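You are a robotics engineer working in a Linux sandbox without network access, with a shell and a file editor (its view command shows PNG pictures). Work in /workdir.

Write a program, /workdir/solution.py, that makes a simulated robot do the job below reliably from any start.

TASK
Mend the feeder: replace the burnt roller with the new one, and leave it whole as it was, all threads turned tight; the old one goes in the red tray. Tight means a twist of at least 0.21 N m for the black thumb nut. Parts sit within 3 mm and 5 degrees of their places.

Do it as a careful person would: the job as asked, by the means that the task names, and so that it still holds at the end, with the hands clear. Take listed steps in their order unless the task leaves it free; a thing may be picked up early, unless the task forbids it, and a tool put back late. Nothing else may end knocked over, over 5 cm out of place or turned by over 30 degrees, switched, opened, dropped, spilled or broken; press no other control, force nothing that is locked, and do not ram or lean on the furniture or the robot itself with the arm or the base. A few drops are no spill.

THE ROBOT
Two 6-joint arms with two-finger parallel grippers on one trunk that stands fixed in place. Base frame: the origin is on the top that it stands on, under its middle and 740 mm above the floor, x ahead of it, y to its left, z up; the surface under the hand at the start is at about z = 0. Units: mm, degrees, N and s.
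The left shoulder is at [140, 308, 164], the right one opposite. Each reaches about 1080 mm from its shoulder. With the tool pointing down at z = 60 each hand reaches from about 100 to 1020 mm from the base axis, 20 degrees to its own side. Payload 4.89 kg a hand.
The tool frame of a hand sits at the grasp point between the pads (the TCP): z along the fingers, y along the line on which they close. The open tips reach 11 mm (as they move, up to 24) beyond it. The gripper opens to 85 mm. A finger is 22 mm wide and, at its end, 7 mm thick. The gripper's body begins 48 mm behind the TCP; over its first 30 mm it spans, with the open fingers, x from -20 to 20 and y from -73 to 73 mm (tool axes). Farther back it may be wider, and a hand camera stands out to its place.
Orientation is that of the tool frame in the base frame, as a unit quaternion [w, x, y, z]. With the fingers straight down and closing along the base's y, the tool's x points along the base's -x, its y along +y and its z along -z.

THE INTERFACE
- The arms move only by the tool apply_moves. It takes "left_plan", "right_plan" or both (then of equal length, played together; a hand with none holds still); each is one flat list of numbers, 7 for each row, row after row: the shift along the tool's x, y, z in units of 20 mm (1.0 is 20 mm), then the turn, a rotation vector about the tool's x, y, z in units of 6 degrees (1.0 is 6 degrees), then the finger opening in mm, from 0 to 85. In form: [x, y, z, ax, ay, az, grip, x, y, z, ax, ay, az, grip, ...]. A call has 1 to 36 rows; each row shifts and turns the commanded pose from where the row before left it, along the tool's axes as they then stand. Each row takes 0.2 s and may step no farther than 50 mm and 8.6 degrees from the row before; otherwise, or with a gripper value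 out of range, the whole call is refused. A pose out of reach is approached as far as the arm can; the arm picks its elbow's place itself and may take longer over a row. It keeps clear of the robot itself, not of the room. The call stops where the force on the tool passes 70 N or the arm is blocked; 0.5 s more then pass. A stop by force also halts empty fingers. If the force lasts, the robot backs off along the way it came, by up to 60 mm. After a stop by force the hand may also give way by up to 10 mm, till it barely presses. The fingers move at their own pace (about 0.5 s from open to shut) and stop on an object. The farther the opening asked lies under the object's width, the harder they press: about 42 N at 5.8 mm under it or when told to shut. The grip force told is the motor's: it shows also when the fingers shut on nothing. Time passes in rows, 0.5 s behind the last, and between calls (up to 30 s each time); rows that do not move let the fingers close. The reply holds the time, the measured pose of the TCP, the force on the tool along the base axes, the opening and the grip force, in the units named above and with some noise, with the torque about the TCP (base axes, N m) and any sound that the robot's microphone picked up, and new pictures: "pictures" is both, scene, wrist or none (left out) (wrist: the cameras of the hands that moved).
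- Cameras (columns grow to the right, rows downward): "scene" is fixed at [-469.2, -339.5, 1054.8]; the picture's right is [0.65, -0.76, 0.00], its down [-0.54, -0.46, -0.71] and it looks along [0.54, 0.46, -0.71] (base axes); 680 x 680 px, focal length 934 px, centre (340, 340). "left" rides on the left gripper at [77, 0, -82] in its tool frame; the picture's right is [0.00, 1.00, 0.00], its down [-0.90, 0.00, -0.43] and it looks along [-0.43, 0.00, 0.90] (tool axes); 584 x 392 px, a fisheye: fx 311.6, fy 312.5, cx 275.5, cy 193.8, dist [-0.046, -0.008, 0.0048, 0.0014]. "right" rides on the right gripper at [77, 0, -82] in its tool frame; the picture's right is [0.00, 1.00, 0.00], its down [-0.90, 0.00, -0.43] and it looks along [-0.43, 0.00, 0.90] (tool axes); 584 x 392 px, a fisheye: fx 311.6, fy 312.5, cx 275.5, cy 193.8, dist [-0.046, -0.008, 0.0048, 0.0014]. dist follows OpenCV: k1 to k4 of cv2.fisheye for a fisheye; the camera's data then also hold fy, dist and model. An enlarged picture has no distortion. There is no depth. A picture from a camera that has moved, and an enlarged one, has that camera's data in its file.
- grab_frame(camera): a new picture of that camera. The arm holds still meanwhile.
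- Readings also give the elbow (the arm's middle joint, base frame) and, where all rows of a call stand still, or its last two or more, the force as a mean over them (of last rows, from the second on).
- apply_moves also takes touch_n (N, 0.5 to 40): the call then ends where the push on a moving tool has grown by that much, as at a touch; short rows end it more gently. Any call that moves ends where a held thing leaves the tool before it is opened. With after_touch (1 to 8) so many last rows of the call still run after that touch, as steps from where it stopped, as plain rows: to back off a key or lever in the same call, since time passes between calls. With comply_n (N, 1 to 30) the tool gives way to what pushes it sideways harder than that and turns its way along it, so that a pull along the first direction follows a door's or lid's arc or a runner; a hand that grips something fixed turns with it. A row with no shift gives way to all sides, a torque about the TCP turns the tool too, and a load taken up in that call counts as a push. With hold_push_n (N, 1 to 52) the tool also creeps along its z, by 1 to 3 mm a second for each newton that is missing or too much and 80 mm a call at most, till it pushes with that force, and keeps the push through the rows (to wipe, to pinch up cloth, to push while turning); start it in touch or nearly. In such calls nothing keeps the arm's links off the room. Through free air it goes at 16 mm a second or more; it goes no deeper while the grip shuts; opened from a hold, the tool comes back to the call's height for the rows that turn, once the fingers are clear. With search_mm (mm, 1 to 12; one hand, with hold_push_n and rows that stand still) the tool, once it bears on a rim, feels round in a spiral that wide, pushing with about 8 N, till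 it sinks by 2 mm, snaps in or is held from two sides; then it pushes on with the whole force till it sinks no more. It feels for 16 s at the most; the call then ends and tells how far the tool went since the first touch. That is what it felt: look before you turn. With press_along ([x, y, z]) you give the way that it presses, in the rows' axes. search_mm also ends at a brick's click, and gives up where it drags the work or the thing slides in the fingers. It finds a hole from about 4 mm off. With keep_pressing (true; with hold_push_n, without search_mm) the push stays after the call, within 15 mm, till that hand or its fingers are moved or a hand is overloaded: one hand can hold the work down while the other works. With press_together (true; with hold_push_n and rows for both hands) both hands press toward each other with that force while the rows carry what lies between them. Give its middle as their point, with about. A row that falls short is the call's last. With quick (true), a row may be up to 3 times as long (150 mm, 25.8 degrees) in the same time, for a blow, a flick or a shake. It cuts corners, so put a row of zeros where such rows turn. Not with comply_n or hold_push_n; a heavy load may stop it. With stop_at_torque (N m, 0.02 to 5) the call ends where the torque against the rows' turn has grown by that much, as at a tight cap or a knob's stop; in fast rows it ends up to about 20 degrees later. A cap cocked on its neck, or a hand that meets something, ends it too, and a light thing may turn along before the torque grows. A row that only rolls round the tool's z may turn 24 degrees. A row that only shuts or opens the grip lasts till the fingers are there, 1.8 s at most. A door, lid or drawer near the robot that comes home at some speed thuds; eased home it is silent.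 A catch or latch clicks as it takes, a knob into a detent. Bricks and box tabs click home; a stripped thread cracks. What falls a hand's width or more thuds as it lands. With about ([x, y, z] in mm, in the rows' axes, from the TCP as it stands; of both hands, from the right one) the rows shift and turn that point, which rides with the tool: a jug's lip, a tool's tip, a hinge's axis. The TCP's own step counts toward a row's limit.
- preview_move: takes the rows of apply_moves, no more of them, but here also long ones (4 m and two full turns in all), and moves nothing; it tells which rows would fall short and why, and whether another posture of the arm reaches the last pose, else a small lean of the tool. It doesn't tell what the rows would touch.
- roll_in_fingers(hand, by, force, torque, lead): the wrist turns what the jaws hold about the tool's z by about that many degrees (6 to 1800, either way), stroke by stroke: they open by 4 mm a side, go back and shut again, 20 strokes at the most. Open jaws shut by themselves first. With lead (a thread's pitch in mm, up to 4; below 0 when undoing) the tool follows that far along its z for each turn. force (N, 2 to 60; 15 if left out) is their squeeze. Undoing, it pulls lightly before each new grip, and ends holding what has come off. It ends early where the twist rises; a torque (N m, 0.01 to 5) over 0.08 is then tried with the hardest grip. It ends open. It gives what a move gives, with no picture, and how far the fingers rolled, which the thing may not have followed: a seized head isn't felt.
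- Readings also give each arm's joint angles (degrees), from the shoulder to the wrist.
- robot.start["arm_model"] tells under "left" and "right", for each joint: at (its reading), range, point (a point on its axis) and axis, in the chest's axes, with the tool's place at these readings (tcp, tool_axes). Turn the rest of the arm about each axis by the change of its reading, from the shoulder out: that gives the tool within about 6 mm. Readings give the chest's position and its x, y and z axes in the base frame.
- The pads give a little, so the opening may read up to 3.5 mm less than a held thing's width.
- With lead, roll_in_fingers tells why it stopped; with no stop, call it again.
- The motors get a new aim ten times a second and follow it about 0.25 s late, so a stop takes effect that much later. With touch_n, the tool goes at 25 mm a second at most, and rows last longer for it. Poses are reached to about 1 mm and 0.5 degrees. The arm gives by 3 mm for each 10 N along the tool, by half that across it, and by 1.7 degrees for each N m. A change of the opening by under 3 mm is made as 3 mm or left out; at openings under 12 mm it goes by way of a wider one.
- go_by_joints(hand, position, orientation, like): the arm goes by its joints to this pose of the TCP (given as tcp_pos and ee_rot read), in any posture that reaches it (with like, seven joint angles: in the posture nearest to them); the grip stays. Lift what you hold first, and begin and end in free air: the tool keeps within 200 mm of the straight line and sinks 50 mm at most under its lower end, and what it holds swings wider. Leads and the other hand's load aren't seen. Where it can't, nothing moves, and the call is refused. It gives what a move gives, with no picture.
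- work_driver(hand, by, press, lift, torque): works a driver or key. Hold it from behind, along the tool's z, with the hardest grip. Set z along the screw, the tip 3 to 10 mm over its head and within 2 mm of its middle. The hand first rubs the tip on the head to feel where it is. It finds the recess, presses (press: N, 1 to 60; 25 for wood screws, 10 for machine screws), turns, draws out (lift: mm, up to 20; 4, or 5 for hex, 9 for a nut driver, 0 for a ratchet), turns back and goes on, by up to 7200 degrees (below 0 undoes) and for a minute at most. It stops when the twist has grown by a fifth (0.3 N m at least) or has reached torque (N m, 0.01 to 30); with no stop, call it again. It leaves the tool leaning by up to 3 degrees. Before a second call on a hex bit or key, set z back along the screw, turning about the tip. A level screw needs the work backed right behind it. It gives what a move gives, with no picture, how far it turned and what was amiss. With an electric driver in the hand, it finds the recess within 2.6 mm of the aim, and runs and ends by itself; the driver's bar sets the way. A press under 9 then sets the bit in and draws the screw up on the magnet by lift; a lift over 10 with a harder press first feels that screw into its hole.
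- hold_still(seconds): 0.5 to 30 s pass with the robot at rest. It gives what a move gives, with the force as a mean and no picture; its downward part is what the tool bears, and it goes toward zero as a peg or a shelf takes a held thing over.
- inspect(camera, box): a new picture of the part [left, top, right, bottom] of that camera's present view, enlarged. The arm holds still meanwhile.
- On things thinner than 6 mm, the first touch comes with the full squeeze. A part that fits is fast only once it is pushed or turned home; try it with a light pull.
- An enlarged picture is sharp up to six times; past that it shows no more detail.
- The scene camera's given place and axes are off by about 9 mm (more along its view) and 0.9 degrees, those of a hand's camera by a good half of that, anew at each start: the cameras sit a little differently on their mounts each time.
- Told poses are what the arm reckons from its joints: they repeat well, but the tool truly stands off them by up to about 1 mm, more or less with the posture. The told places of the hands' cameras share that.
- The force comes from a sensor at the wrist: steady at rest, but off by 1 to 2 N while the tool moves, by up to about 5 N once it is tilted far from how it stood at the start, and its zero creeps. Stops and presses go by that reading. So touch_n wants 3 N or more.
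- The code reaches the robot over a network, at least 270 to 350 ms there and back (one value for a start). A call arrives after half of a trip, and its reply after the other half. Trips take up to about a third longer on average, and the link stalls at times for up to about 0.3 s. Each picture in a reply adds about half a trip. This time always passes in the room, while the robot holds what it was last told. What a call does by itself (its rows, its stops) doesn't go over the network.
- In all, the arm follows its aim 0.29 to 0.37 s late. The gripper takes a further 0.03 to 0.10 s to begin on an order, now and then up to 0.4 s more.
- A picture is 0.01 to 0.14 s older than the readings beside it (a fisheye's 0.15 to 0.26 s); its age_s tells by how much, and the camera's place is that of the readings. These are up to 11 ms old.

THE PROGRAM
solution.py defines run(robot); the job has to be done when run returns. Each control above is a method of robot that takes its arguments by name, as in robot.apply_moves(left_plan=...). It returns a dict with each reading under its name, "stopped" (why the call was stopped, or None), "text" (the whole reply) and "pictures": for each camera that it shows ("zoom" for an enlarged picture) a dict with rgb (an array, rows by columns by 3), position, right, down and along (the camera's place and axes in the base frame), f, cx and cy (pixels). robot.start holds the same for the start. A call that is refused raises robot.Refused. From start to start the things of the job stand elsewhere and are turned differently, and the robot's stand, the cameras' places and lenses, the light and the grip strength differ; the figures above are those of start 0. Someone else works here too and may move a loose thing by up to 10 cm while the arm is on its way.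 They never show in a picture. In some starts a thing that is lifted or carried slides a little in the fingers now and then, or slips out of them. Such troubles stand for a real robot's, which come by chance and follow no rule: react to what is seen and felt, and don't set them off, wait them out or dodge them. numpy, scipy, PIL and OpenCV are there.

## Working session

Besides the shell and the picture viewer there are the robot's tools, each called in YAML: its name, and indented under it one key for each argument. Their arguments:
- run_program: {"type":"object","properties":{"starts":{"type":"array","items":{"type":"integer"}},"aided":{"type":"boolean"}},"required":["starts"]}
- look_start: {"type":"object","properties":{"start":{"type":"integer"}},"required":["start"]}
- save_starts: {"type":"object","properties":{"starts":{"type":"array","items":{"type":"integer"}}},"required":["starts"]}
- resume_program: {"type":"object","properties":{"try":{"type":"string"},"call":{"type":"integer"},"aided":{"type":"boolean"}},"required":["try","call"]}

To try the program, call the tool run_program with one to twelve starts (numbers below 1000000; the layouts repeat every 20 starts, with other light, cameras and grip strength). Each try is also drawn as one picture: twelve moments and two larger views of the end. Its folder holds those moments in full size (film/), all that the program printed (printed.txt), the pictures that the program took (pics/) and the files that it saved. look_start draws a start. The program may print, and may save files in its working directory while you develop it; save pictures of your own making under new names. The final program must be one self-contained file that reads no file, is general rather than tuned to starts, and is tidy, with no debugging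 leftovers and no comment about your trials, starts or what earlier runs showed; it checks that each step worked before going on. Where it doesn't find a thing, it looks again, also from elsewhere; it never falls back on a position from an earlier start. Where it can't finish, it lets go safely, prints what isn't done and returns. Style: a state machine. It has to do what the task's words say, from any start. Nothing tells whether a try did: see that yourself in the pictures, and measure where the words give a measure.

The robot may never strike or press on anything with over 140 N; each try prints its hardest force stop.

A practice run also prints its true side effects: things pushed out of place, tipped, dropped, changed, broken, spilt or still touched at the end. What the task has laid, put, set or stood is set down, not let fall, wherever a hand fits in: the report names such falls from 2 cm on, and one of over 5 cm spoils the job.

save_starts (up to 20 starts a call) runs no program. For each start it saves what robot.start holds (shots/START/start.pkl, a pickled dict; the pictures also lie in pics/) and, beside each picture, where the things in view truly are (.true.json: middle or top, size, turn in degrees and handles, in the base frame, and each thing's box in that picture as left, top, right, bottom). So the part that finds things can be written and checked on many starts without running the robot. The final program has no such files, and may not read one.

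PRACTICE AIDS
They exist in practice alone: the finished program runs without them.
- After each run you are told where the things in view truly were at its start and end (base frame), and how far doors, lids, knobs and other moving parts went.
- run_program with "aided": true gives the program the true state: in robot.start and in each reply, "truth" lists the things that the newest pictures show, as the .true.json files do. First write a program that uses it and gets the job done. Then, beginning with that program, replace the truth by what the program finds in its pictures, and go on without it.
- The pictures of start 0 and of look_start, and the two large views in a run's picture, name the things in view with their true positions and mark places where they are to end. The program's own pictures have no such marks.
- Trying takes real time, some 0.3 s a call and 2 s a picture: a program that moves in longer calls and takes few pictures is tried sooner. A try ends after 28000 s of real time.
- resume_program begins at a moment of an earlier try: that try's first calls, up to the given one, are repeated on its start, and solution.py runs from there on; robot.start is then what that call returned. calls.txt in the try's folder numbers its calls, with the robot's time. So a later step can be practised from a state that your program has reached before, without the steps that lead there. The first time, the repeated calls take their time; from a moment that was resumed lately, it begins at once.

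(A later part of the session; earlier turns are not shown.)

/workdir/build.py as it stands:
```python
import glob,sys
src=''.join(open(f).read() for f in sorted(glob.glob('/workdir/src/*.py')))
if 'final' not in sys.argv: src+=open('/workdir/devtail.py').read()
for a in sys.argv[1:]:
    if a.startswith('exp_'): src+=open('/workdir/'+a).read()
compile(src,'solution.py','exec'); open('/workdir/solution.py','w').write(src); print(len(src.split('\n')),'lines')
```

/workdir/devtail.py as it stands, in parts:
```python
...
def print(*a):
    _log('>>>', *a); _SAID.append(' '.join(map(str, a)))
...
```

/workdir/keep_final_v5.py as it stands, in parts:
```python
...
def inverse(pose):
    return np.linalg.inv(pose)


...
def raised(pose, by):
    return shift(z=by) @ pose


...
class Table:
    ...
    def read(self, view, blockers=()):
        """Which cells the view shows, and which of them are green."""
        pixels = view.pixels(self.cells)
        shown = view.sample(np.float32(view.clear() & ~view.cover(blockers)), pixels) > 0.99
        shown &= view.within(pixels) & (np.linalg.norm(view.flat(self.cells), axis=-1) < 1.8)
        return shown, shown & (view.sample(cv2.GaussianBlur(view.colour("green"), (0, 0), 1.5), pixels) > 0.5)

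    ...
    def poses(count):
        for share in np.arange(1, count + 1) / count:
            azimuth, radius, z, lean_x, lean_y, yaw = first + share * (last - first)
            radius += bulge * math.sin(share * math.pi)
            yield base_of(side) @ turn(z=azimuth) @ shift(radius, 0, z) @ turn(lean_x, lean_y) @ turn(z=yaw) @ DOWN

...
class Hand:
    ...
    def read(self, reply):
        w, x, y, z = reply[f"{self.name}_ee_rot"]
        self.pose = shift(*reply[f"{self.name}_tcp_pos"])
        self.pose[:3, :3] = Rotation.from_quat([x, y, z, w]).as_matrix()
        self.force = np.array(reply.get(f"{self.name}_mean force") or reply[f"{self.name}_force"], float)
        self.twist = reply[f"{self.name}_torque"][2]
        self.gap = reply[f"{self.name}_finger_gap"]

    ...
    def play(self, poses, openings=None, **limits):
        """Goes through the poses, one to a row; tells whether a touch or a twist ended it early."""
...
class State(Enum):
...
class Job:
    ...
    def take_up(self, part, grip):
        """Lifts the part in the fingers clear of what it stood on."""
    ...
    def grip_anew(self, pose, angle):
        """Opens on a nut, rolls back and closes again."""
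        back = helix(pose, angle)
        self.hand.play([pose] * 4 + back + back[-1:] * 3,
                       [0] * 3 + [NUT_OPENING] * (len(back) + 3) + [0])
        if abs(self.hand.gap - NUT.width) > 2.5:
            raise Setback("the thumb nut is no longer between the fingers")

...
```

View /workdir/v/end033_0.png

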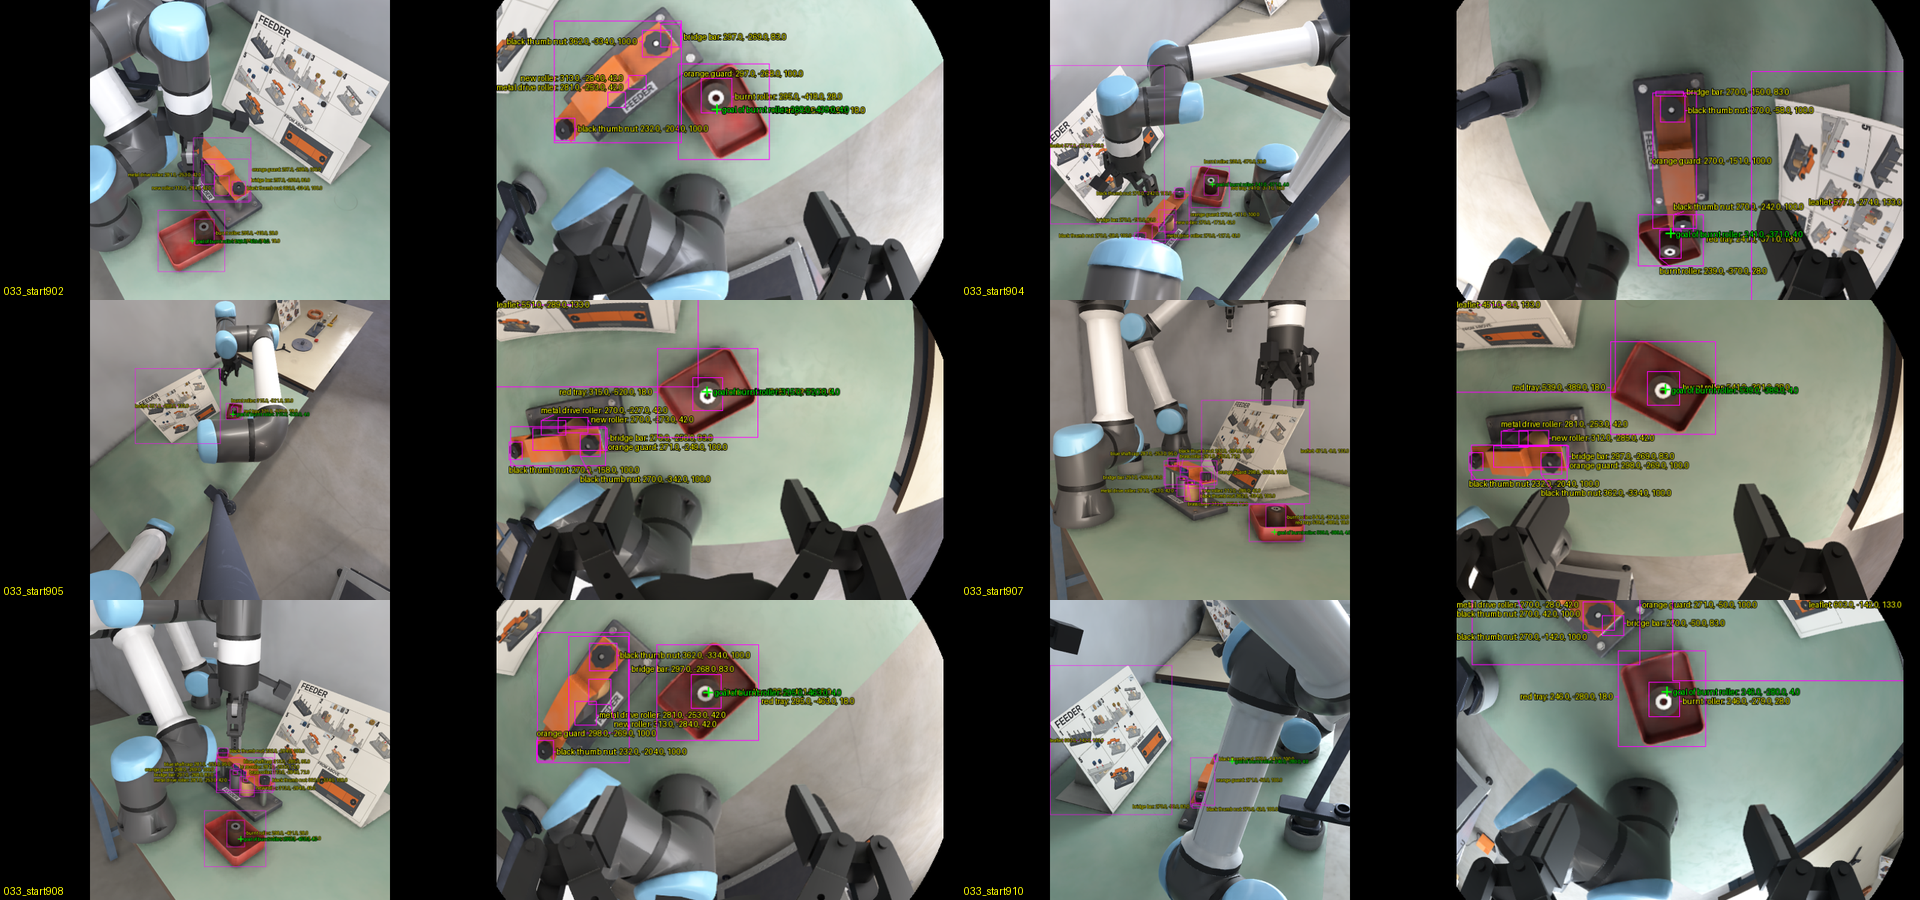

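View /workdir/v/end033_1.png

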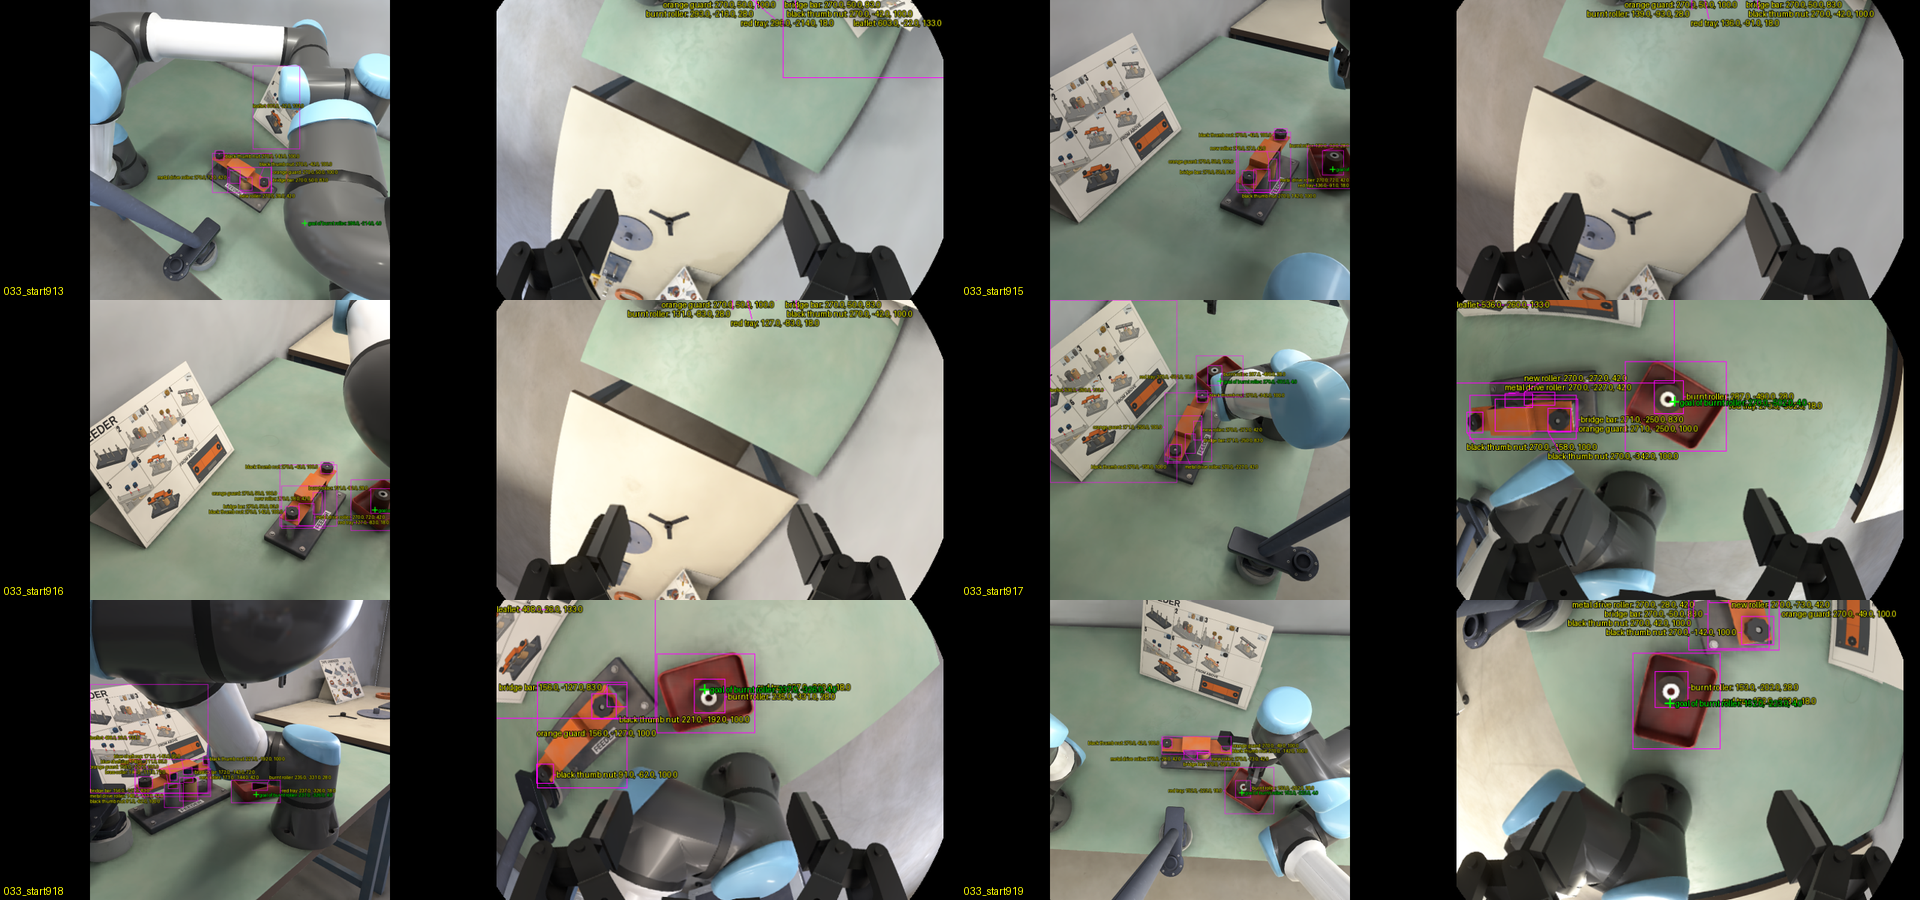

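```bash
cd /workdir && grep -n "def unscrew" -A75 solution.py | head -200; grep -n "sticks" solution.py; ls runs/033_start918/pics | head -30
```

```text
1215:    def unscrew(self):
1216-        """Turns a nut off stroke by stroke, with a light pull after each to feel whether it is free."""
1217-        hand, nut = self.hand, self.part
1218-        span = self.go_above_nut(nut, -1)
1219-        if not self.confirm(nut, 3):
1220-            raise Setback("the thumb nut is not on its stud")
1221-        nut.home, weight = at_height(nut.pose, nut.home[2, 3]), hand.force[2]
1222-        lag = (heading(nut.pose) - heading(hand.aim)) % 45
1223-        grasp = grasp_on(NUT, nut.pose, heading(hand.aim) + lag - heading(nut.pose))
1224-        self.go_down_on(grasp, NUT_OPENING)
1225-        self.close_on(nut)
1226-        for stroke in [span - lag] + [span] * math.ceil(11 * 360 / span):
1227-            poses = helix(hand.aim, -stroke, PITCH if hand.aim[2, 3] < grasp[2, 3] + 9 else 0)
1228-            hand.play(poses + [raised(poses[-1], 2.5)] * 4)
1229-            if hand.force[2] - weight > -3:
1230-                self.take_up(nut, inverse(grasp) @ nut.pose)
1231-                return State.NEXT
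1232-            self.grip_anew(poses[-1], span)
1233-        raise Setback("the thumb nut does not come off")
1234-
1235-    def pick(self):
1236-        """Takes a part off the feeder or up from the table."""
1237-        hand, part = self.hand, self.part
1238-        grasp = self.reach_for(part)
1239-        self.go_down_on(grasp, part.kind.opening)
1240-        grip = inverse(grasp) @ part.pose
1241-        if part.place is not Place.FEEDER and not self.hurried and not self.is_still_there(part):
1242-            raise Setback(f"the {part.kind.name} is no longer between the fingers")
1243-        self.close_on(part)
1244-        grip[::2, 3] = (inverse(hand.pose) @ part.pose)[::2, 3]
1245-        if part.place is Place.FEEDER:
1246-            held = hand.pose @ grip
1247-            part.home = shift(*held[:2, 3], part.home[2, 3]) @ turn(z=heading(held))
1248-            self.new.home = self.old.home
1249-        self.take_up(part, grip)
1250-        return State.NEXT
1251-
1252-    def park(self):
1253-        """Sets the part in the hand down on a bare piece of the table."""
1254-        hand, kind = self.hand, self.hand.load.kind
1255-        to_tool = resting_pose(kind, hand.grip) @ inverse(hand.grip)
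1256-        for spot in itertools.islice(self.bare_places(kind), 40):
1257-            places = [spot @ turn(z=yaw) for yaw in range(0, 360, 180 if kind.long else 30)]
1258-            places = [place for place in places if hand.ranked([grasp_on(kind, place)], kind.opening)]
1259-            tool = hand.go_above(hand.ranked([place @ to_tool for place in places], kind.opening)[:3])
1260-            if tool is not None and self.looks_bare(spot, kind):
1261-                self.set_down(tool, Place.TABLE)
1262-                return State.NEXT
1263-        raise Setback(f"there is no room for the {kind.name}")
1264-
1265-    def scrap(self):
1266-        """Stands the burnt roller in the tray, after a fresh look at where that is."""
1267-        hand, part = self.hand, self.hand.load
1268-        for _ in range(5):
1269-            before = self.tray.pose
1270-            tool = hand.go_above(self.ways_into_tray(hand.grip), 110)
1271-            if tool is None:
1272-                part.tilts = [tilt for tilt in (0, -15, -30, 15, 30)
1273-                              if differences(grip := inverse(grasp_on(part.kind, np.eye(4), 0, tilt)), hand.grip)[1] > 5
1274-                              and next(self.ways_into_tray(grip), None) is not None]
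1275-                print("The burnt roller needs another grip to go into the tray.")
1276-                return State.PARK
1277-            if not self.confirm(self.tray, 12):
1278-                self.search(self.tray)
1279-            elif differences(before, self.tray.pose).max() < 4:
1280-                self.set_down(tool, Place.TRAY)
1281-                return State.NEXT
1282-        raise Setback("the tray is not where it was seen")
1283-
1284-    def mount(self):
1285-        """Lowers a part over its pins until it sits."""
1286-        hand, part = self.hand, self.hand.load
1287-        if lean_of(hand.grip) < 177:
1288-            return State.PARK
1289-        height = OVER_FEEDER - part.home[2, 3]
1290-        if part.kind is NUT:
1725:            raise Setback(f"the {part.kind.name} sticks")
1782:        """Feels a part onto its pins, trying a little to each side wherever it sticks."""
000_left.json
000_left.png
000_right.json
000_right.png
000_scene.json
000_scene.png
006_left.json
006_left.png
010_right.json
010_right.png
017_right.json
017_right.png
018_zoom.json
018_zoom.png
022_right.json
022_right.png
023_zoom.json
023_zoom.png
027_right.json
027_right.png
028_zoom.json
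028_zoom.png
032_right.json
032_right.png
033_zoom.json
033_zoom.png
037_zoom.json
037_zoom.png
052_zoom.json
052_zoom.png
```

```bash
cd /workdir && sed -n 1700,1780p solution.py; sed -n 60,90p runs/033_start918/calls.txt; ls runs/033_start918/pics | sed -n 30,50p; grep -n "def play" -A45 solution.py
```

```text
        part.place = Place.LOST
        raise Setback(f"the {part.kind.name} is not where it was seen")

    def go_down_on(self, grasp, opening):
        hand = self.hand
        approach = line(hand.aim, hover(grasp, 75), 15)
        hand.play(approach, [opening] * len(approach))
        if hand.play(line(hand.aim, hover(grasp, 20), 5) + line(hover(grasp, 20), grasp, 5), touch_n=8):
            raise Setback("the fingers met something on the way down")

    def close_on(self, part, tolerance=2.5):
        hand = self.hand
        hand.set_opening(0)
        if abs(hand.gap - part.kind.across(inverse(hand.pose) @ part.pose)) > tolerance:
            raise Setback(f"the fingers closed to {hand.gap} mm, not on the {part.kind.name}")

    def take_up(self, part, grip):
        """Lifts the part in the fingers clear of what it stood on."""
        hand, mounted = self.hand, part.place is Place.FEEDER
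        hand.load, hand.grip, part.place, part.fast = part, grip, Place.HAND, False
        if not mounted:
            hand.play(line(hand.aim, raised(hand.aim, 20), 7) + line(raised(hand.aim, 20), hover(hand.aim, 60), 14))
        elif hand.move(raised(hand.aim, OVER_FEEDER - (hand.aim @ grip)[2, 3]), 4, touch_n=40):
            hand.let_go(part.kind.opening)
            part.place, part.pose = Place.FEEDER, part.home
            raise Setback(f"the {part.kind.name} sticks")

    # Putting things down

    def bare_places(self, kind):
        """Places on the table with room for a part, the handiest first."""
        hand, places, costs = self.hand, [], []
        spots = self.table.cells[::2, ::2].reshape(-1, 3)
        reach = np.linalg.norm(spots - base_of(hand.side)[:3, 3], axis=1)
        past_trunk = np.linalg.norm(np.linspace(spots, self.feeder.pose[:3, 3], 12), axis=2).min(0)
        usable = (reach > 270) & (reach < 720) & (past_trunk > 150) & (self.table.room_at(spots) > 40)
        spots, cramped = spots[usable], np.maximum(0, 360 - reach[usable])
        way = np.linalg.norm(spots - self.feeder.pose[:3, 3], axis=1)
        for yaw in heading(self.feeder.pose) + np.arange(0, 180, 30 if kind.long else 180):
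            balls = carried(turn(z=yaw), load_balls(kind)) + np.pad(spots, ((0, 0), (0, 1)))[:, None]
            room = distances(balls.reshape(-1, 4), hand.surroundings()).reshape(balls.shape[:2])
            room = np.minimum(room, self.table.room_at(balls) - kind.width / 2).min(1)
            places += [(spot, yaw) for spot in spots[room > 35]]
            costs += list((way + cramped - 2 * np.minimum(room, 70))[room > 35])
        tried = []
        for index in np.argsort(costs):
            spot, yaw = places[index]
            if all(np.linalg.norm(spot - other) > 35 for other in tried):
                tried.append(spot)
                yield shift(*spot) @ turn(z=yaw)

    def looks_bare(self, place, kind):
        """Checks from above that nothing has come to lie where a part is to go."""
        hand = self.hand
        shown, green = self.table.read(hand.look(), [apply(hand.pose @ hand.grip, 1.15 * s) for s in kind.solids])
        local = np.abs(apply(inverse(place), self.table.cells))
        shown &= (local[..., 0] < kind.length / 2 + 15) & (local[..., 1] < kind.width / 2 + 15)
        return (shown & ~green).sum() < 4 + 0.1 * shown.sum()

    def ways_into_tray(self, grip):
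        for offsets in (((0, 0),), [(x, y) for x in (-18, 18) for y in (-8, 8)],
                        [(x, y) for x in (-33, 33) for y in (-16, 0, 16)]):
            yield from self.hand.ranked([self.tray.pose @ shift(x, y, TRAY_FLOOR) @ turn(z=yaw) @ inverse(grip)
                                         for x, y in offsets for yaw in range(0, 360, 15)], OLD_ROLLER.opening)[:4]

    def set_down(self, tool, place):
        """Lowers the load until it stands, lets go and checks that it has stayed there."""
        hand, part = self.hand, self.hand.load
        stood = tool @ hand.grip
        touched = (hand.play(line(hand.aim, hover(tool, 20), 5) + line(hover(tool, 20), raised(tool, 6), 3), touch_n=6)
                   or hand.move(raised(tool, -12), 1, touch_n=4))
        if not touched or (hand.pose[2, 3] - tool[2, 3] > 26 and not self.hurried):
            raise Setback(f"the {part.kind.name} found no footing")
        hand.let_go(part.kind.opening)
        part.place = place
        part.pose = raised(levelled(stood @ part.kind.middle), TRAY_FLOOR if place is Place.TRAY else 0)
        clear = hover(tool, max(20, hand.aim[2, 3] - tool[2, 3]))
        hand.play(line(hand.aim, clear, 8) + line(clear, hover(tool), 20))
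        if lean_of(stood) > 5 or not self.confirm(part, 12):
            part.place = Place.LOST

60 168.3 s apply_moves
61 169.0 s preview_move
62 172.1 s apply_moves
63 172.4 s grab_frame
64 177.7 s apply_moves
65 180.4 s apply_moves
66 181.9 s apply_moves
67 184.2 s apply_moves
68 184.5 s inspect
69 185.8 s preview_move
70 193.9 s apply_moves
71 196.5 s apply_moves
72 196.8 s inspect
73 198.8 s apply_moves
74 202.7 s apply_moves
75 204.1 s apply_moves
76 208.6 s apply_moves
77 214.3 s apply_moves
78 218.9 s apply_moves
79 224.6 s apply_moves
80 229.1 s apply_moves
81 234.8 s apply_moves
82 239.5 s apply_moves
83 245.2 s apply_moves
84 249.9 s apply_moves
85 255.5 s apply_moves
86 260.1 s apply_moves
87 266.0 s apply_moves
88 270.6 s apply_moves
89 273.1 s apply_moves
90 273.8 s preview_move
052_zoom.png
086_right.json
086_right.png
092_zoom.json
092_zoom.png
097_zoom.json
097_zoom.png
122_right.json
122_right.png
128_zoom.json
128_zoom.png
132_zoom.json
132_zoom.png
140_right.json
140_right.png
146_zoom.json
146_zoom.png
150_zoom.json
150_zoom.png
158_right.json
158_right.png
839:    def play(self, poses, openings=None, **limits):
840-        """Goes through the poses, one to a row; tells whether a touch or a twist ended it early."""
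841-        openings = openings or [self.opening] * len(poses)
842-        for first in range(0, len(poses), 36):
843-            rows, path = self.plan(poses[first:first + 36], openings[first:])
844-            reply = self.robot.apply_moves(**rows, **limits)
845-            self.read(reply)
846-            stopped, self.opening = reply["stopped"], openings[first:first + 36][-1]
847-            if stopped:
848-                legs = [(a, step_between(a, b)) for a, b in zip(path, path[1:])]
849-                reached, step = min(((nudged(a, step * share), step) for a, step in legs
850-                                     for share in np.linspace(0, 1, 12)),
851-                                    key=lambda place: differences(place[0], self.pose).sum())
852-                self.advance(reached)
853-                self.doubt = self.doubt + np.outer(step, step) / (step @ step + 1e-6)
854-            else:
855-                self.advance(path[-1])
856-            astray = differences(self.aim, self.pose).max() > 7 + 3 * math.sqrt(self.doubt.trace())
857-            if astray or "measured" in (stopped or ""):
858-                self.aim, self.doubt = self.pose, self.SCATTER
859-            if self.has_lost_load():
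860-                raise Setback(f"the {self.load.kind.name} slipped out of the fingers")
861-            if astray or (stopped and not limits):
862-                raise Setback(f"the {self.name} arm did not get there: {stopped or 'it fell short'}")
863-            if stopped:
864-                return True
865-        return False
866-
867-    def move(self, goal, stride=20.0, **limits):
868-        return self.play(line(self.aim, goal, stride), **limits)
869-
870-    def feel_in(self):
871-        """Presses lightly and feels round in a spiral until the load sinks onto its pin."""
872-        rows, _ = self.plan([self.aim] * 3, [self.opening] * 3)
873-        self.read(self.robot.apply_moves(**rows, hold_push_n=8, search_mm=4))
874-        self.aim, self.doubt = self.pose, 4 * self.SCATTER
875-
876-    def set_opening(self, opening):
877-        self.play([self.aim], [min(opening, 85.0)])
878-
879-    def let_go(self, opening):
880-        self.load = None
881-        self.set_opening(opening)
882-
883-    # Keeping clear
884-
```

```bash
cd /workdir && grep -n "def grip_anew" -A22 solution.py; grep -n "def go_above_nut" -A22 solution.py; grep -n "def helix" -A10 solution.py; cat > solution.py <<'E'
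def run(robot):
    print(robot.start["text"])
E
```

```text
1836:    def grip_anew(self, pose, angle):
1837-        """Opens on a nut, rolls back and closes again."""
1838-        back = helix(pose, angle)
1839-        self.hand.play([pose] * 4 + back + back[-1:] * 3,
1840-                       [0] * 3 + [NUT_OPENING] * (len(back) + 3) + [0])
1841-        if abs(self.hand.gap - NUT.width) > 2.5:
1842-            raise Setback("the thumb nut is no longer between the fingers")
1843-
1844-    def turn_tight(self, room):
1845-        """Turns on in small steps until the twist is enough or the room is used up; returns the angle."""
1846-        hand, turned = self.hand, 0.0
1847-        while (missing := TIGHT - (hand.twist - self.free_twist)) >= 0 and turned < min(room, 90) - 1:
1848-            angle = min(np.clip(missing / 0.035, 2.5, 8), room - turned)
1849-            hand.play(helix(hand.aim, angle, 0, 3))
1850-            turned += angle
1851-        return turned
1852-
1853-
1854-def best_of(matches, least=0.35):
1855-    score, pose = max(matches, key=lambda match: match[0], default=(0, None))
1856-    return pose if score > least else None
1857-
1858-
1820:    def go_above_nut(self, nut, sense, height=90.0):
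1821-        """Hovers at the start of the longest clear stroke (1 tightens) and returns its angle."""
1822-        hand = self.hand
1823-        obstacles, grasp = hand.surroundings([self.feeder]), grasp_on(NUT, nut.home)
1824-        rolls = np.arange(-165, 166, 7.5)
1825-        room = np.array([min(hand.clearance(upright_tool(hand.side, raised(grasp, z), roll), obstacles, NUT_OPENING)
1826-                             for z in (0, 20, 50, 90)) for roll in rolls])
1827-        for span in (315, 270, 225, 180, 135, 90, 45):
1828-            least = np.lib.stride_tricks.sliding_window_view(np.minimum(room, 20), round(span / 7.5) + 1).min(1)
1829-            first = int(np.argmax(least - 0.01 * np.abs(rolls[:len(least)] + span / 2)))
1830-            tool = upright_tool(hand.side, grasp, rolls[first] + (span if sense < 0 else 0))
1831-            if least[first] > 0 and hand.travel(raised(tool, height), [tool, *helix(tool, sense * span)]):
1832-                self.stroke = span
1833-                return span
1834-        raise Setback("there is no room to turn the thumb nut")
1835-
1836-    def grip_anew(self, pose, angle):
1837-        """Opens on a nut, rolls back and closes again."""
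1838-        back = helix(pose, angle)
1839-        self.hand.play([pose] * 4 + back + back[-1:] * 3,
1840-                       [0] * 3 + [NUT_OPENING] * (len(back) + 3) + [0])
1841-        if abs(self.hand.gap - NUT.width) > 2.5:
1842-            raise Setback("the thumb nut is no longer between the fingers")
102:def helix(start, angle, lead=0.0, stride=22.5):
103-    """Poses that roll round start's z axis and advance along it by lead for each full turn."""
104-    count = max(1, math.ceil(abs(angle) / stride - 1e-6))
105-    return [start @ turn(z=part) @ shift(z=lead * part / 360) for part in angle * np.arange(1, count + 1) / count]
106-
107-
108-def block(xs, ys, zs):
109-    return np.array([(x, y, z) for x in xs for y in ys for z in zs], float)
110-
111-
112-def drum(radius, zs, at=(0.0, 0.0), sides=40):
```

resume_program:
  try: "033_start918"
  call: 28

```text
start 918: the program ran to its end; ended at 57 s after 0 calls; force stops 0; side effects: none; picture: runs/034_start918/film.png
truly, at the start (base frame, mm): metal drive roller middle [140.0, -111.0, 42.0], turned -45.0 degrees; new roller middle [-28.0, -256.0, 24.0], turned 146.0 degrees; brass collar middle [140.0, -111.0, 72.0], turned -45.0 degrees; brass collar middle [171.0, -143.0, 72.0], turned -45.0 degrees; bridge bar middle [156.0, -127.0, 83.0], turned -45.0 degrees; orange guard middle [156.0, -127.0, 100.0], turned -45.0 degrees; blue shaft cap middle [140.0, -111.0, 95.0], turned -45.0 degrees; blue shaft cap middle [171.0, -143.0, 95.0], turned -45.0 degrees; black thumb nut middle [91.0, -62.0, 100.0], turned -45.0 degrees; black thumb nut middle [221.0, -192.0, 100.0], turned -45.0 degrees; burnt roller middle [171.0, -143.0, 42.0], turned -45.0 degrees; scrap top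 [237.0, -326.0, 4.0], turned -66.0 degrees; leaflet middle [408.0, 26.0, 133.0], turned -35.0 degrees; red tray middle [237.0, -326.0, 18.0], turned -66.0 degrees
truly, at the end (base frame, mm): metal drive roller middle [140.0, -111.0, 42.0], turned -45.0 degrees; new roller middle [-28.0, -256.0, 24.0], turned 146.0 degrees; brass collar middle [140.0, -111.0, 72.0], turned -45.0 degrees; brass collar middle [171.0, -143.0, 72.0], turned -45.0 degrees; bridge bar middle [156.0, -127.0, 83.0], turned -45.0 degrees; orange guard middle [156.0, -127.0, 100.0], turned -45.0 degrees; blue shaft cap middle [140.0, -111.0, 95.0], turned -45.0 degrees; blue shaft cap middle [171.0, -143.0, 95.0], turned -45.0 degrees; black thumb nut middle [91.0, -62.0, 100.0], turned -45.0 degrees; black thumb nut middle [221.0, -192.0, 100.0], turned -45.0 degrees; burnt roller middle [171.0, -143.0, 42.0], turned -45.0 degrees; scrap top [237.0, -326.0, 4.0], turned -66.0 degrees; leaflet middle [408.0, 26.0, 133.0], turned -35.0 degrees; red tray middle [237.0, -326.0, 18.0], turned -66.0 degrees
time: 56.5
left_tcp_pos: [332.5, 320.8, 560.0]
left_ee_rot: [-0.001, -0.064, 0.998, 0.001]
left_force: [-0.3, 0.1, 0.5]
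left_mean force: [-0.29, 0.18, 0.37]
left_torque: [0.0, -0.05, -0.01]
left_finger_gap: 85.1
left_finger_force: 0.1
left_joint angles: [-7.4, -20.8, 0.0, 72.9, 52.0, 90.1, -0.1]
left_elbow: [-89.0, 393.9, 561.0]
right_tcp_pos: [90.5, -62.4, 207.8]
right_ee_rot: [-0.001, 0.102, 0.995, 0.002]
right_force: [-0.2, -0.3, -0.3]
right_mean force: [-0.09, -0.26, -0.03]
right_torque: [0.03, 0.0, -0.01]
right_finger_gap: 85.1
right_finger_force: 0.0
right_joint angles: [63.0, -19.6, 0.0, 126.6, 107.2, 89.8, 74.8]
right_elbow: [-11.0, -543.9, 563.9]
right joints allow a turn about the tool's z of: [100.0, -250.0]
chest position: [0.0, 0.1, 164.0]
chest axes: [[1.0, 0.0, 0.0], [0.0, 1.0, 0.0], [0.0, 0.0, 1.0]]
```

resume_program:
  try: "033_start918"
  call: 32

```text
start 918: the program ran to its end; ended at 65 s after 0 calls; force stops 0; side effects: fu nut1 is still touched; picture: runs/035_start918/film.png
truly, at the start (base frame, mm): metal drive roller middle [140.0, -111.0, 42.0], turned -45.0 degrees; new roller middle [-28.0, -256.0, 24.0], turned 146.0 degrees; brass collar middle [140.0, -111.0, 72.0], turned -45.0 degrees; brass collar middle [171.0, -143.0, 72.0], turned -45.0 degrees; bridge bar middle [156.0, -127.0, 83.0], turned -45.0 degrees; orange guard middle [156.0, -127.0, 100.0], turned -45.0 degrees; blue shaft cap middle [140.0, -111.0, 95.0], turned -45.0 degrees; blue shaft cap middle [171.0, -143.0, 95.0], turned -45.0 degrees; black thumb nut middle [91.0, -62.0, 100.0], turned -45.0 degrees; black thumb nut middle [221.0, -192.0, 100.0], turned -45.0 degrees; burnt roller middle [171.0, -143.0, 42.0], turned -45.0 degrees; scrap top [237.0, -326.0, 4.0], turned -66.0 degrees; leaflet middle [408.0, 26.0, 133.0], turned -35.0 degrees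; red tray middle [237.0, -326.0, 18.0], turned -66.0 degrees
truly, at the end (base frame, mm): metal drive roller middle [140.0, -111.0, 42.0], turned -45.0 degrees; new roller middle [-28.0, -256.0, 24.0], turned 146.0 degrees; brass collar middle [140.0, -111.0, 72.0], turned -45.0 degrees; brass collar middle [171.0, -143.0, 72.0], turned -45.0 degrees; bridge bar middle [156.0, -127.0, 83.0], turned -45.0 degrees; orange guard middle [156.0, -127.0, 100.0], turned -45.0 degrees; blue shaft cap middle [140.0, -111.0, 95.0], turned -45.0 degrees; blue shaft cap middle [171.0, -143.0, 95.0], turned -45.0 degrees; black thumb nut middle [91.0, -62.0, 100.0], turned -45.0 degrees; black thumb nut middle [221.0, -192.0, 100.0], turned -45.0 degrees; burnt roller middle [171.0, -143.0, 42.0], turned -45.0 degrees; scrap top [237.0, -326.0, 4.0], turned -66.0 degrees; red tray middle [237.0, -326.0, 18.0], turned -66.0 degrees; leaflet middle [408.0, 26.0, 133.0], turned -35.0 degrees
time: 64.7
left_tcp_pos: [332.5, 320.8, 560.0]
left_ee_rot: [-0.001, -0.064, 0.998, 0.001]
left_force: [-0.3, 0.0, 0.3]
left_mean force: [-0.27, 0.19, 0.3]
left_torque: [0.02, -0.04, -0.01]
left_finger_gap: 85.1
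left_finger_force: 0.1
left_joint angles: [-7.4, -20.8, 0.0, 72.9, 52.0, 90.1, -0.1]
left_elbow: [-89.0, 393.9, 561.0]
right_tcp_pos: [91.4, -62.0, 118.3]
right_ee_rot: [-0.002, -0.192, 0.981, 0.001]
right_force: [-0.1, 0.4, 1.1]
right_mean force: [-0.17, 0.15, 1.14]
right_torque: [0.08, 0.06, 0.03]
right_finger_gap: 29.2
right_finger_force: 42.9
right_joint angles: [63.0, -12.5, 0.0, 136.3, 123.8, 89.8, 40.9]
right_elbow: [12.0, -498.9, 578.9]
right joints allow a turn about the tool's z of: [130.0, -210.0]
chest position: [0.0, 0.1, 164.0]
chest axes: [[1.0, 0.0, 0.0], [0.0, 1.0, 0.0], [0.0, 0.0, 1.0]]
```

resume_program:
  try: "033_start918"
  call: 33

```text
start 918: the program ran to its end; ended at 68 s after 0 calls; force stops 0; side effects: fu nut1 is still touched; picture: runs/036_start918/film.png
truly, at the start (base frame, mm): metal drive roller middle [140.0, -111.0, 42.0], turned -45.0 degrees; new roller middle [-28.0, -256.0, 24.0], turned 146.0 degrees; brass collar middle [140.0, -111.0, 72.0], turned -45.0 degrees; brass collar middle [171.0, -143.0, 72.0], turned -45.0 degrees; bridge bar middle [156.0, -127.0, 83.0], turned -45.0 degrees; orange guard middle [156.0, -127.0, 100.0], turned -45.0 degrees; blue shaft cap middle [140.0, -111.0, 95.0], turned -45.0 degrees; blue shaft cap middle [171.0, -143.0, 95.0], turned -45.0 degrees; black thumb nut middle [91.0, -62.0, 100.0], turned -45.0 degrees; black thumb nut middle [221.0, -192.0, 100.0], turned -45.0 degrees; burnt roller middle [171.0, -143.0, 42.0], turned -45.0 degrees; scrap top [237.0, -326.0, 4.0], turned -66.0 degrees; leaflet middle [408.0, 26.0, 133.0], turned -35.0 degrees; red tray middle [237.0, -326.0, 18.0], turned -66.0 degrees
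truly, at the end (base frame, mm): metal drive roller middle [140.0, -111.0, 42.0], turned -45.0 degrees; new roller middle [-28.0, -256.0, 24.0], turned 146.0 degrees; brass collar middle [140.0, -111.0, 72.0], turned -45.0 degrees; brass collar middle [171.0, -143.0, 72.0], turned -45.0 degrees; bridge bar middle [156.0, -127.0, 83.0], turned -45.0 degrees; orange guard middle [156.0, -127.0, 100.0], turned -45.0 degrees; blue shaft cap middle [140.0, -111.0, 95.0], turned -45.0 degrees; blue shaft cap middle [171.0, -143.0, 95.0], turned -45.0 degrees; black thumb nut middle [91.0, -62.0, 101.0], turned 146.0 degrees; black thumb nut middle [221.0, -192.0, 100.0], turned -45.0 degrees; burnt roller middle [171.0, -143.0, 42.0], turned -45.0 degrees; scrap top [237.0, -326.0, 4.0], turned -66.0 degrees; red tray middle [237.0, -326.0, 18.0], turned -66.0 degrees; leaflet middle [408.0, 26.0, 133.0], turned -35.0 degrees
time: 68.2
left_tcp_pos: [332.5, 320.8, 560.0]
left_ee_rot: [-0.001, -0.064, 0.998, 0.001]
left_force: [-0.6, 0.3, 0.2]
left_mean force: [-0.32, 0.25, 0.3]
left_torque: [-0.03, -0.09, -0.01]
left_finger_gap: 85.1
left_finger_force: 0.1
left_joint angles: [-7.4, -20.8, 0.0, 72.9, 52.0, 90.1, -0.1]
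left_elbow: [-89.0, 393.9, 561.0]
right_tcp_pos: [89.3, -63.0, 118.9]
right_ee_rot: [0.001, 0.958, 0.288, -0.003]
right_force: [-5.2, -2.7, -3.1]
right_mean force: [-5.35, -2.38, -3.02]
right_torque: [0.11, 0.2, 0.0]
right_finger_gap: 29.2
right_finger_force: 42.9
right_joint angles: [63.2, -12.6, 0.0, 136.3, 123.3, 89.8, -150.3]
right_elbow: [12.0, -499.9, 578.9]
right joints allow a turn about the tool's z of: [320.0, -20.0]
chest position: [0.0, 0.1, 164.0]
chest axes: [[1.0, 0.0, 0.0], [0.0, 1.0, 0.0], [0.0, 0.0, 1.0]]
```

resume_program:
  try: "033_start918"
  call: 34

```text
start 918: the program ran to its end; ended at 70 s after 0 calls; force stops 1, the hardest at 70 N; side effects: fu nut1 is still touched; picture: runs/037_start918/film.png
truly, at the start (base frame, mm): metal drive roller middle [140.0, -111.0, 42.0], turned -45.0 degrees; new roller middle [-28.0, -256.0, 24.0], turned 146.0 degrees; brass collar middle [140.0, -111.0, 72.0], turned -45.0 degrees; brass collar middle [171.0, -143.0, 72.0], turned -45.0 degrees; bridge bar middle [156.0, -127.0, 83.0], turned -45.0 degrees; orange guard middle [156.0, -127.0, 100.0], turned -45.0 degrees; blue shaft cap middle [140.0, -111.0, 95.0], turned -45.0 degrees; blue shaft cap middle [171.0, -143.0, 95.0], turned -45.0 degrees; black thumb nut middle [91.0, -62.0, 100.0], turned -45.0 degrees; black thumb nut middle [221.0, -192.0, 100.0], turned -45.0 degrees; burnt roller middle [171.0, -143.0, 42.0], turned -45.0 degrees; scrap top [237.0, -326.0, 4.0], turned -66.0 degrees; leaflet middle [408.0, 26.0, 133.0], turned -35.0 degrees; red tray middle [237.0, -326.0, 18.0], turned -66.0 degrees
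truly, at the end (base frame, mm): metal drive roller middle [140.0, -111.0, 42.0], turned -45.0 degrees; new roller middle [-28.0, -256.0, 24.0], turned 146.0 degrees; brass collar middle [140.0, -111.0, 72.0], turned -45.0 degrees; brass collar middle [171.0, -143.0, 72.0], turned -45.0 degrees; bridge bar middle [156.0, -127.0, 83.0], turned -45.0 degrees; orange guard middle [156.0, -127.0, 100.0], turned -45.0 degrees; blue shaft cap middle [140.0, -111.0, 95.0], turned -45.0 degrees; blue shaft cap middle [171.0, -143.0, 95.0], turned -45.0 degrees; black thumb nut middle [91.0, -62.0, 101.0], turned 141.0 degrees; black thumb nut middle [221.0, -192.0, 100.0], turned -45.0 degrees; burnt roller middle [171.0, -143.0, 42.0], turned -45.0 degrees; scrap top [237.0, -326.0, 4.0], turned -66.0 degrees; red tray middle [237.0, -326.0, 18.0], turned -66.0 degrees; leaflet middle [408.0, 26.0, 133.0], turned -35.0 degrees
time: 70.3
left_tcp_pos: [332.5, 320.8, 560.0]
left_ee_rot: [-0.001, -0.064, 0.998, 0.001]
left_force: [-0.3, 0.0, 0.6]
left_torque: [0.01, -0.05, -0.02]
left_finger_gap: 85.1
left_finger_force: 0.0
left_joint angles: [-7.4, -20.8, 0.0, 72.9, 52.0, 90.1, -0.1]
left_elbow: [-89.1, 394.0, 561.1]
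right_tcp_pos: [89.2, -63.1, 122.8]
right_ee_rot: [0.003, 0.957, 0.292, -0.004]
right_force: [0.2, -0.4, 0.7]
right_torque: [0.08, 0.14, 0.0]
right_finger_gap: 28.5
right_finger_force: 42.9
right_joint angles: [63.3, -12.9, 0.0, 135.7, 122.2, 90.0, -150.6]
right_elbow: [11.1, -502.0, 578.0]
right joints allow a turn about the tool's z of: [320.0, -20.0]
chest position: [0.0, 0.1, 164.0]
chest axes: [[1.0, 0.0, 0.0], [0.0, 1.0, 0.0], [0.0, 0.0, 1.0]]
stops so far: 1, the hardest at 70 N
stopped in row 6 (right hand): the force on the tool passed its limit at 70 N (the readings are from after the stop); the commanded pose is now the measured one
```

```bash
cd /workdir && cp keep_final_v5.py solution.py
```

```text
(no output)
```

```bash
cd /workdir && python3 - <<'E'
import glob
f=[p for p in glob.glob('src/*.py') if 'def unscrew' in open(p).read()][0]
s=open(f).read()
old='''            hand.play(poses + [raised(poses[-1], 2.5)] * 4)
            if hand.force[2] - weight > -3:
                self.take_up(nut, inverse(grasp) @ nut.pose)
                return State.NEXT
            self.grip_anew(poses[-1], span)
'''
new='''            for pull in (poses + [raised(poses[-1], 2.5)] * 4, [raised(poses[-1], 5.5)] * 4):
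                hand.play(pull)
                if weight - hand.force[2] >= 3:
                    break
            else:
                self.take_up(nut, inverse(grasp) @ nut.pose)
                return State.NEXT
            self.grip_anew(poses[-1], span)
'''
assert s.count(old)==1
s=s.replace(old,new)
old='"""Turns a nut off stroke by stroke, with a light pull after each to feel whether it is free."""'
new='"""Turns a nut off stroke by stroke; it is free once it follows a light pull and then a longer one."""'
assert s.count(old)==1
s=s.replace(old,new)
open(f,'w').write(s)
E
python3 build.py final; diff keep_final_v5.py solution.py; python3 -m pyflakes solution.py 2>/dev/null; python3 -c "import ast;ast.parse(open('solution.py').read())"; awk 'length>120' solution.py | wc -l; cp solution.py keep_final_v6.py
```

```text
1872 lines
1216c1216
<         """Turns a nut off stroke by stroke, with a light pull after each to feel whether it is free."""
---
>         """Turns a nut off stroke by stroke; it is free once it follows a light pull and then a longer one."""
1228,1229c1228,1232
<             hand.play(poses + [raised(poses[-1], 2.5)] * 4)
<             if hand.force[2] - weight > -3:
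---
>             for pull in (poses + [raised(poses[-1], 2.5)] * 4, [raised(poses[-1], 5.5)] * 4):
>                 hand.play(pull)
>                 if weight - hand.force[2] >= 3:
>                     break
>             else:
0
```

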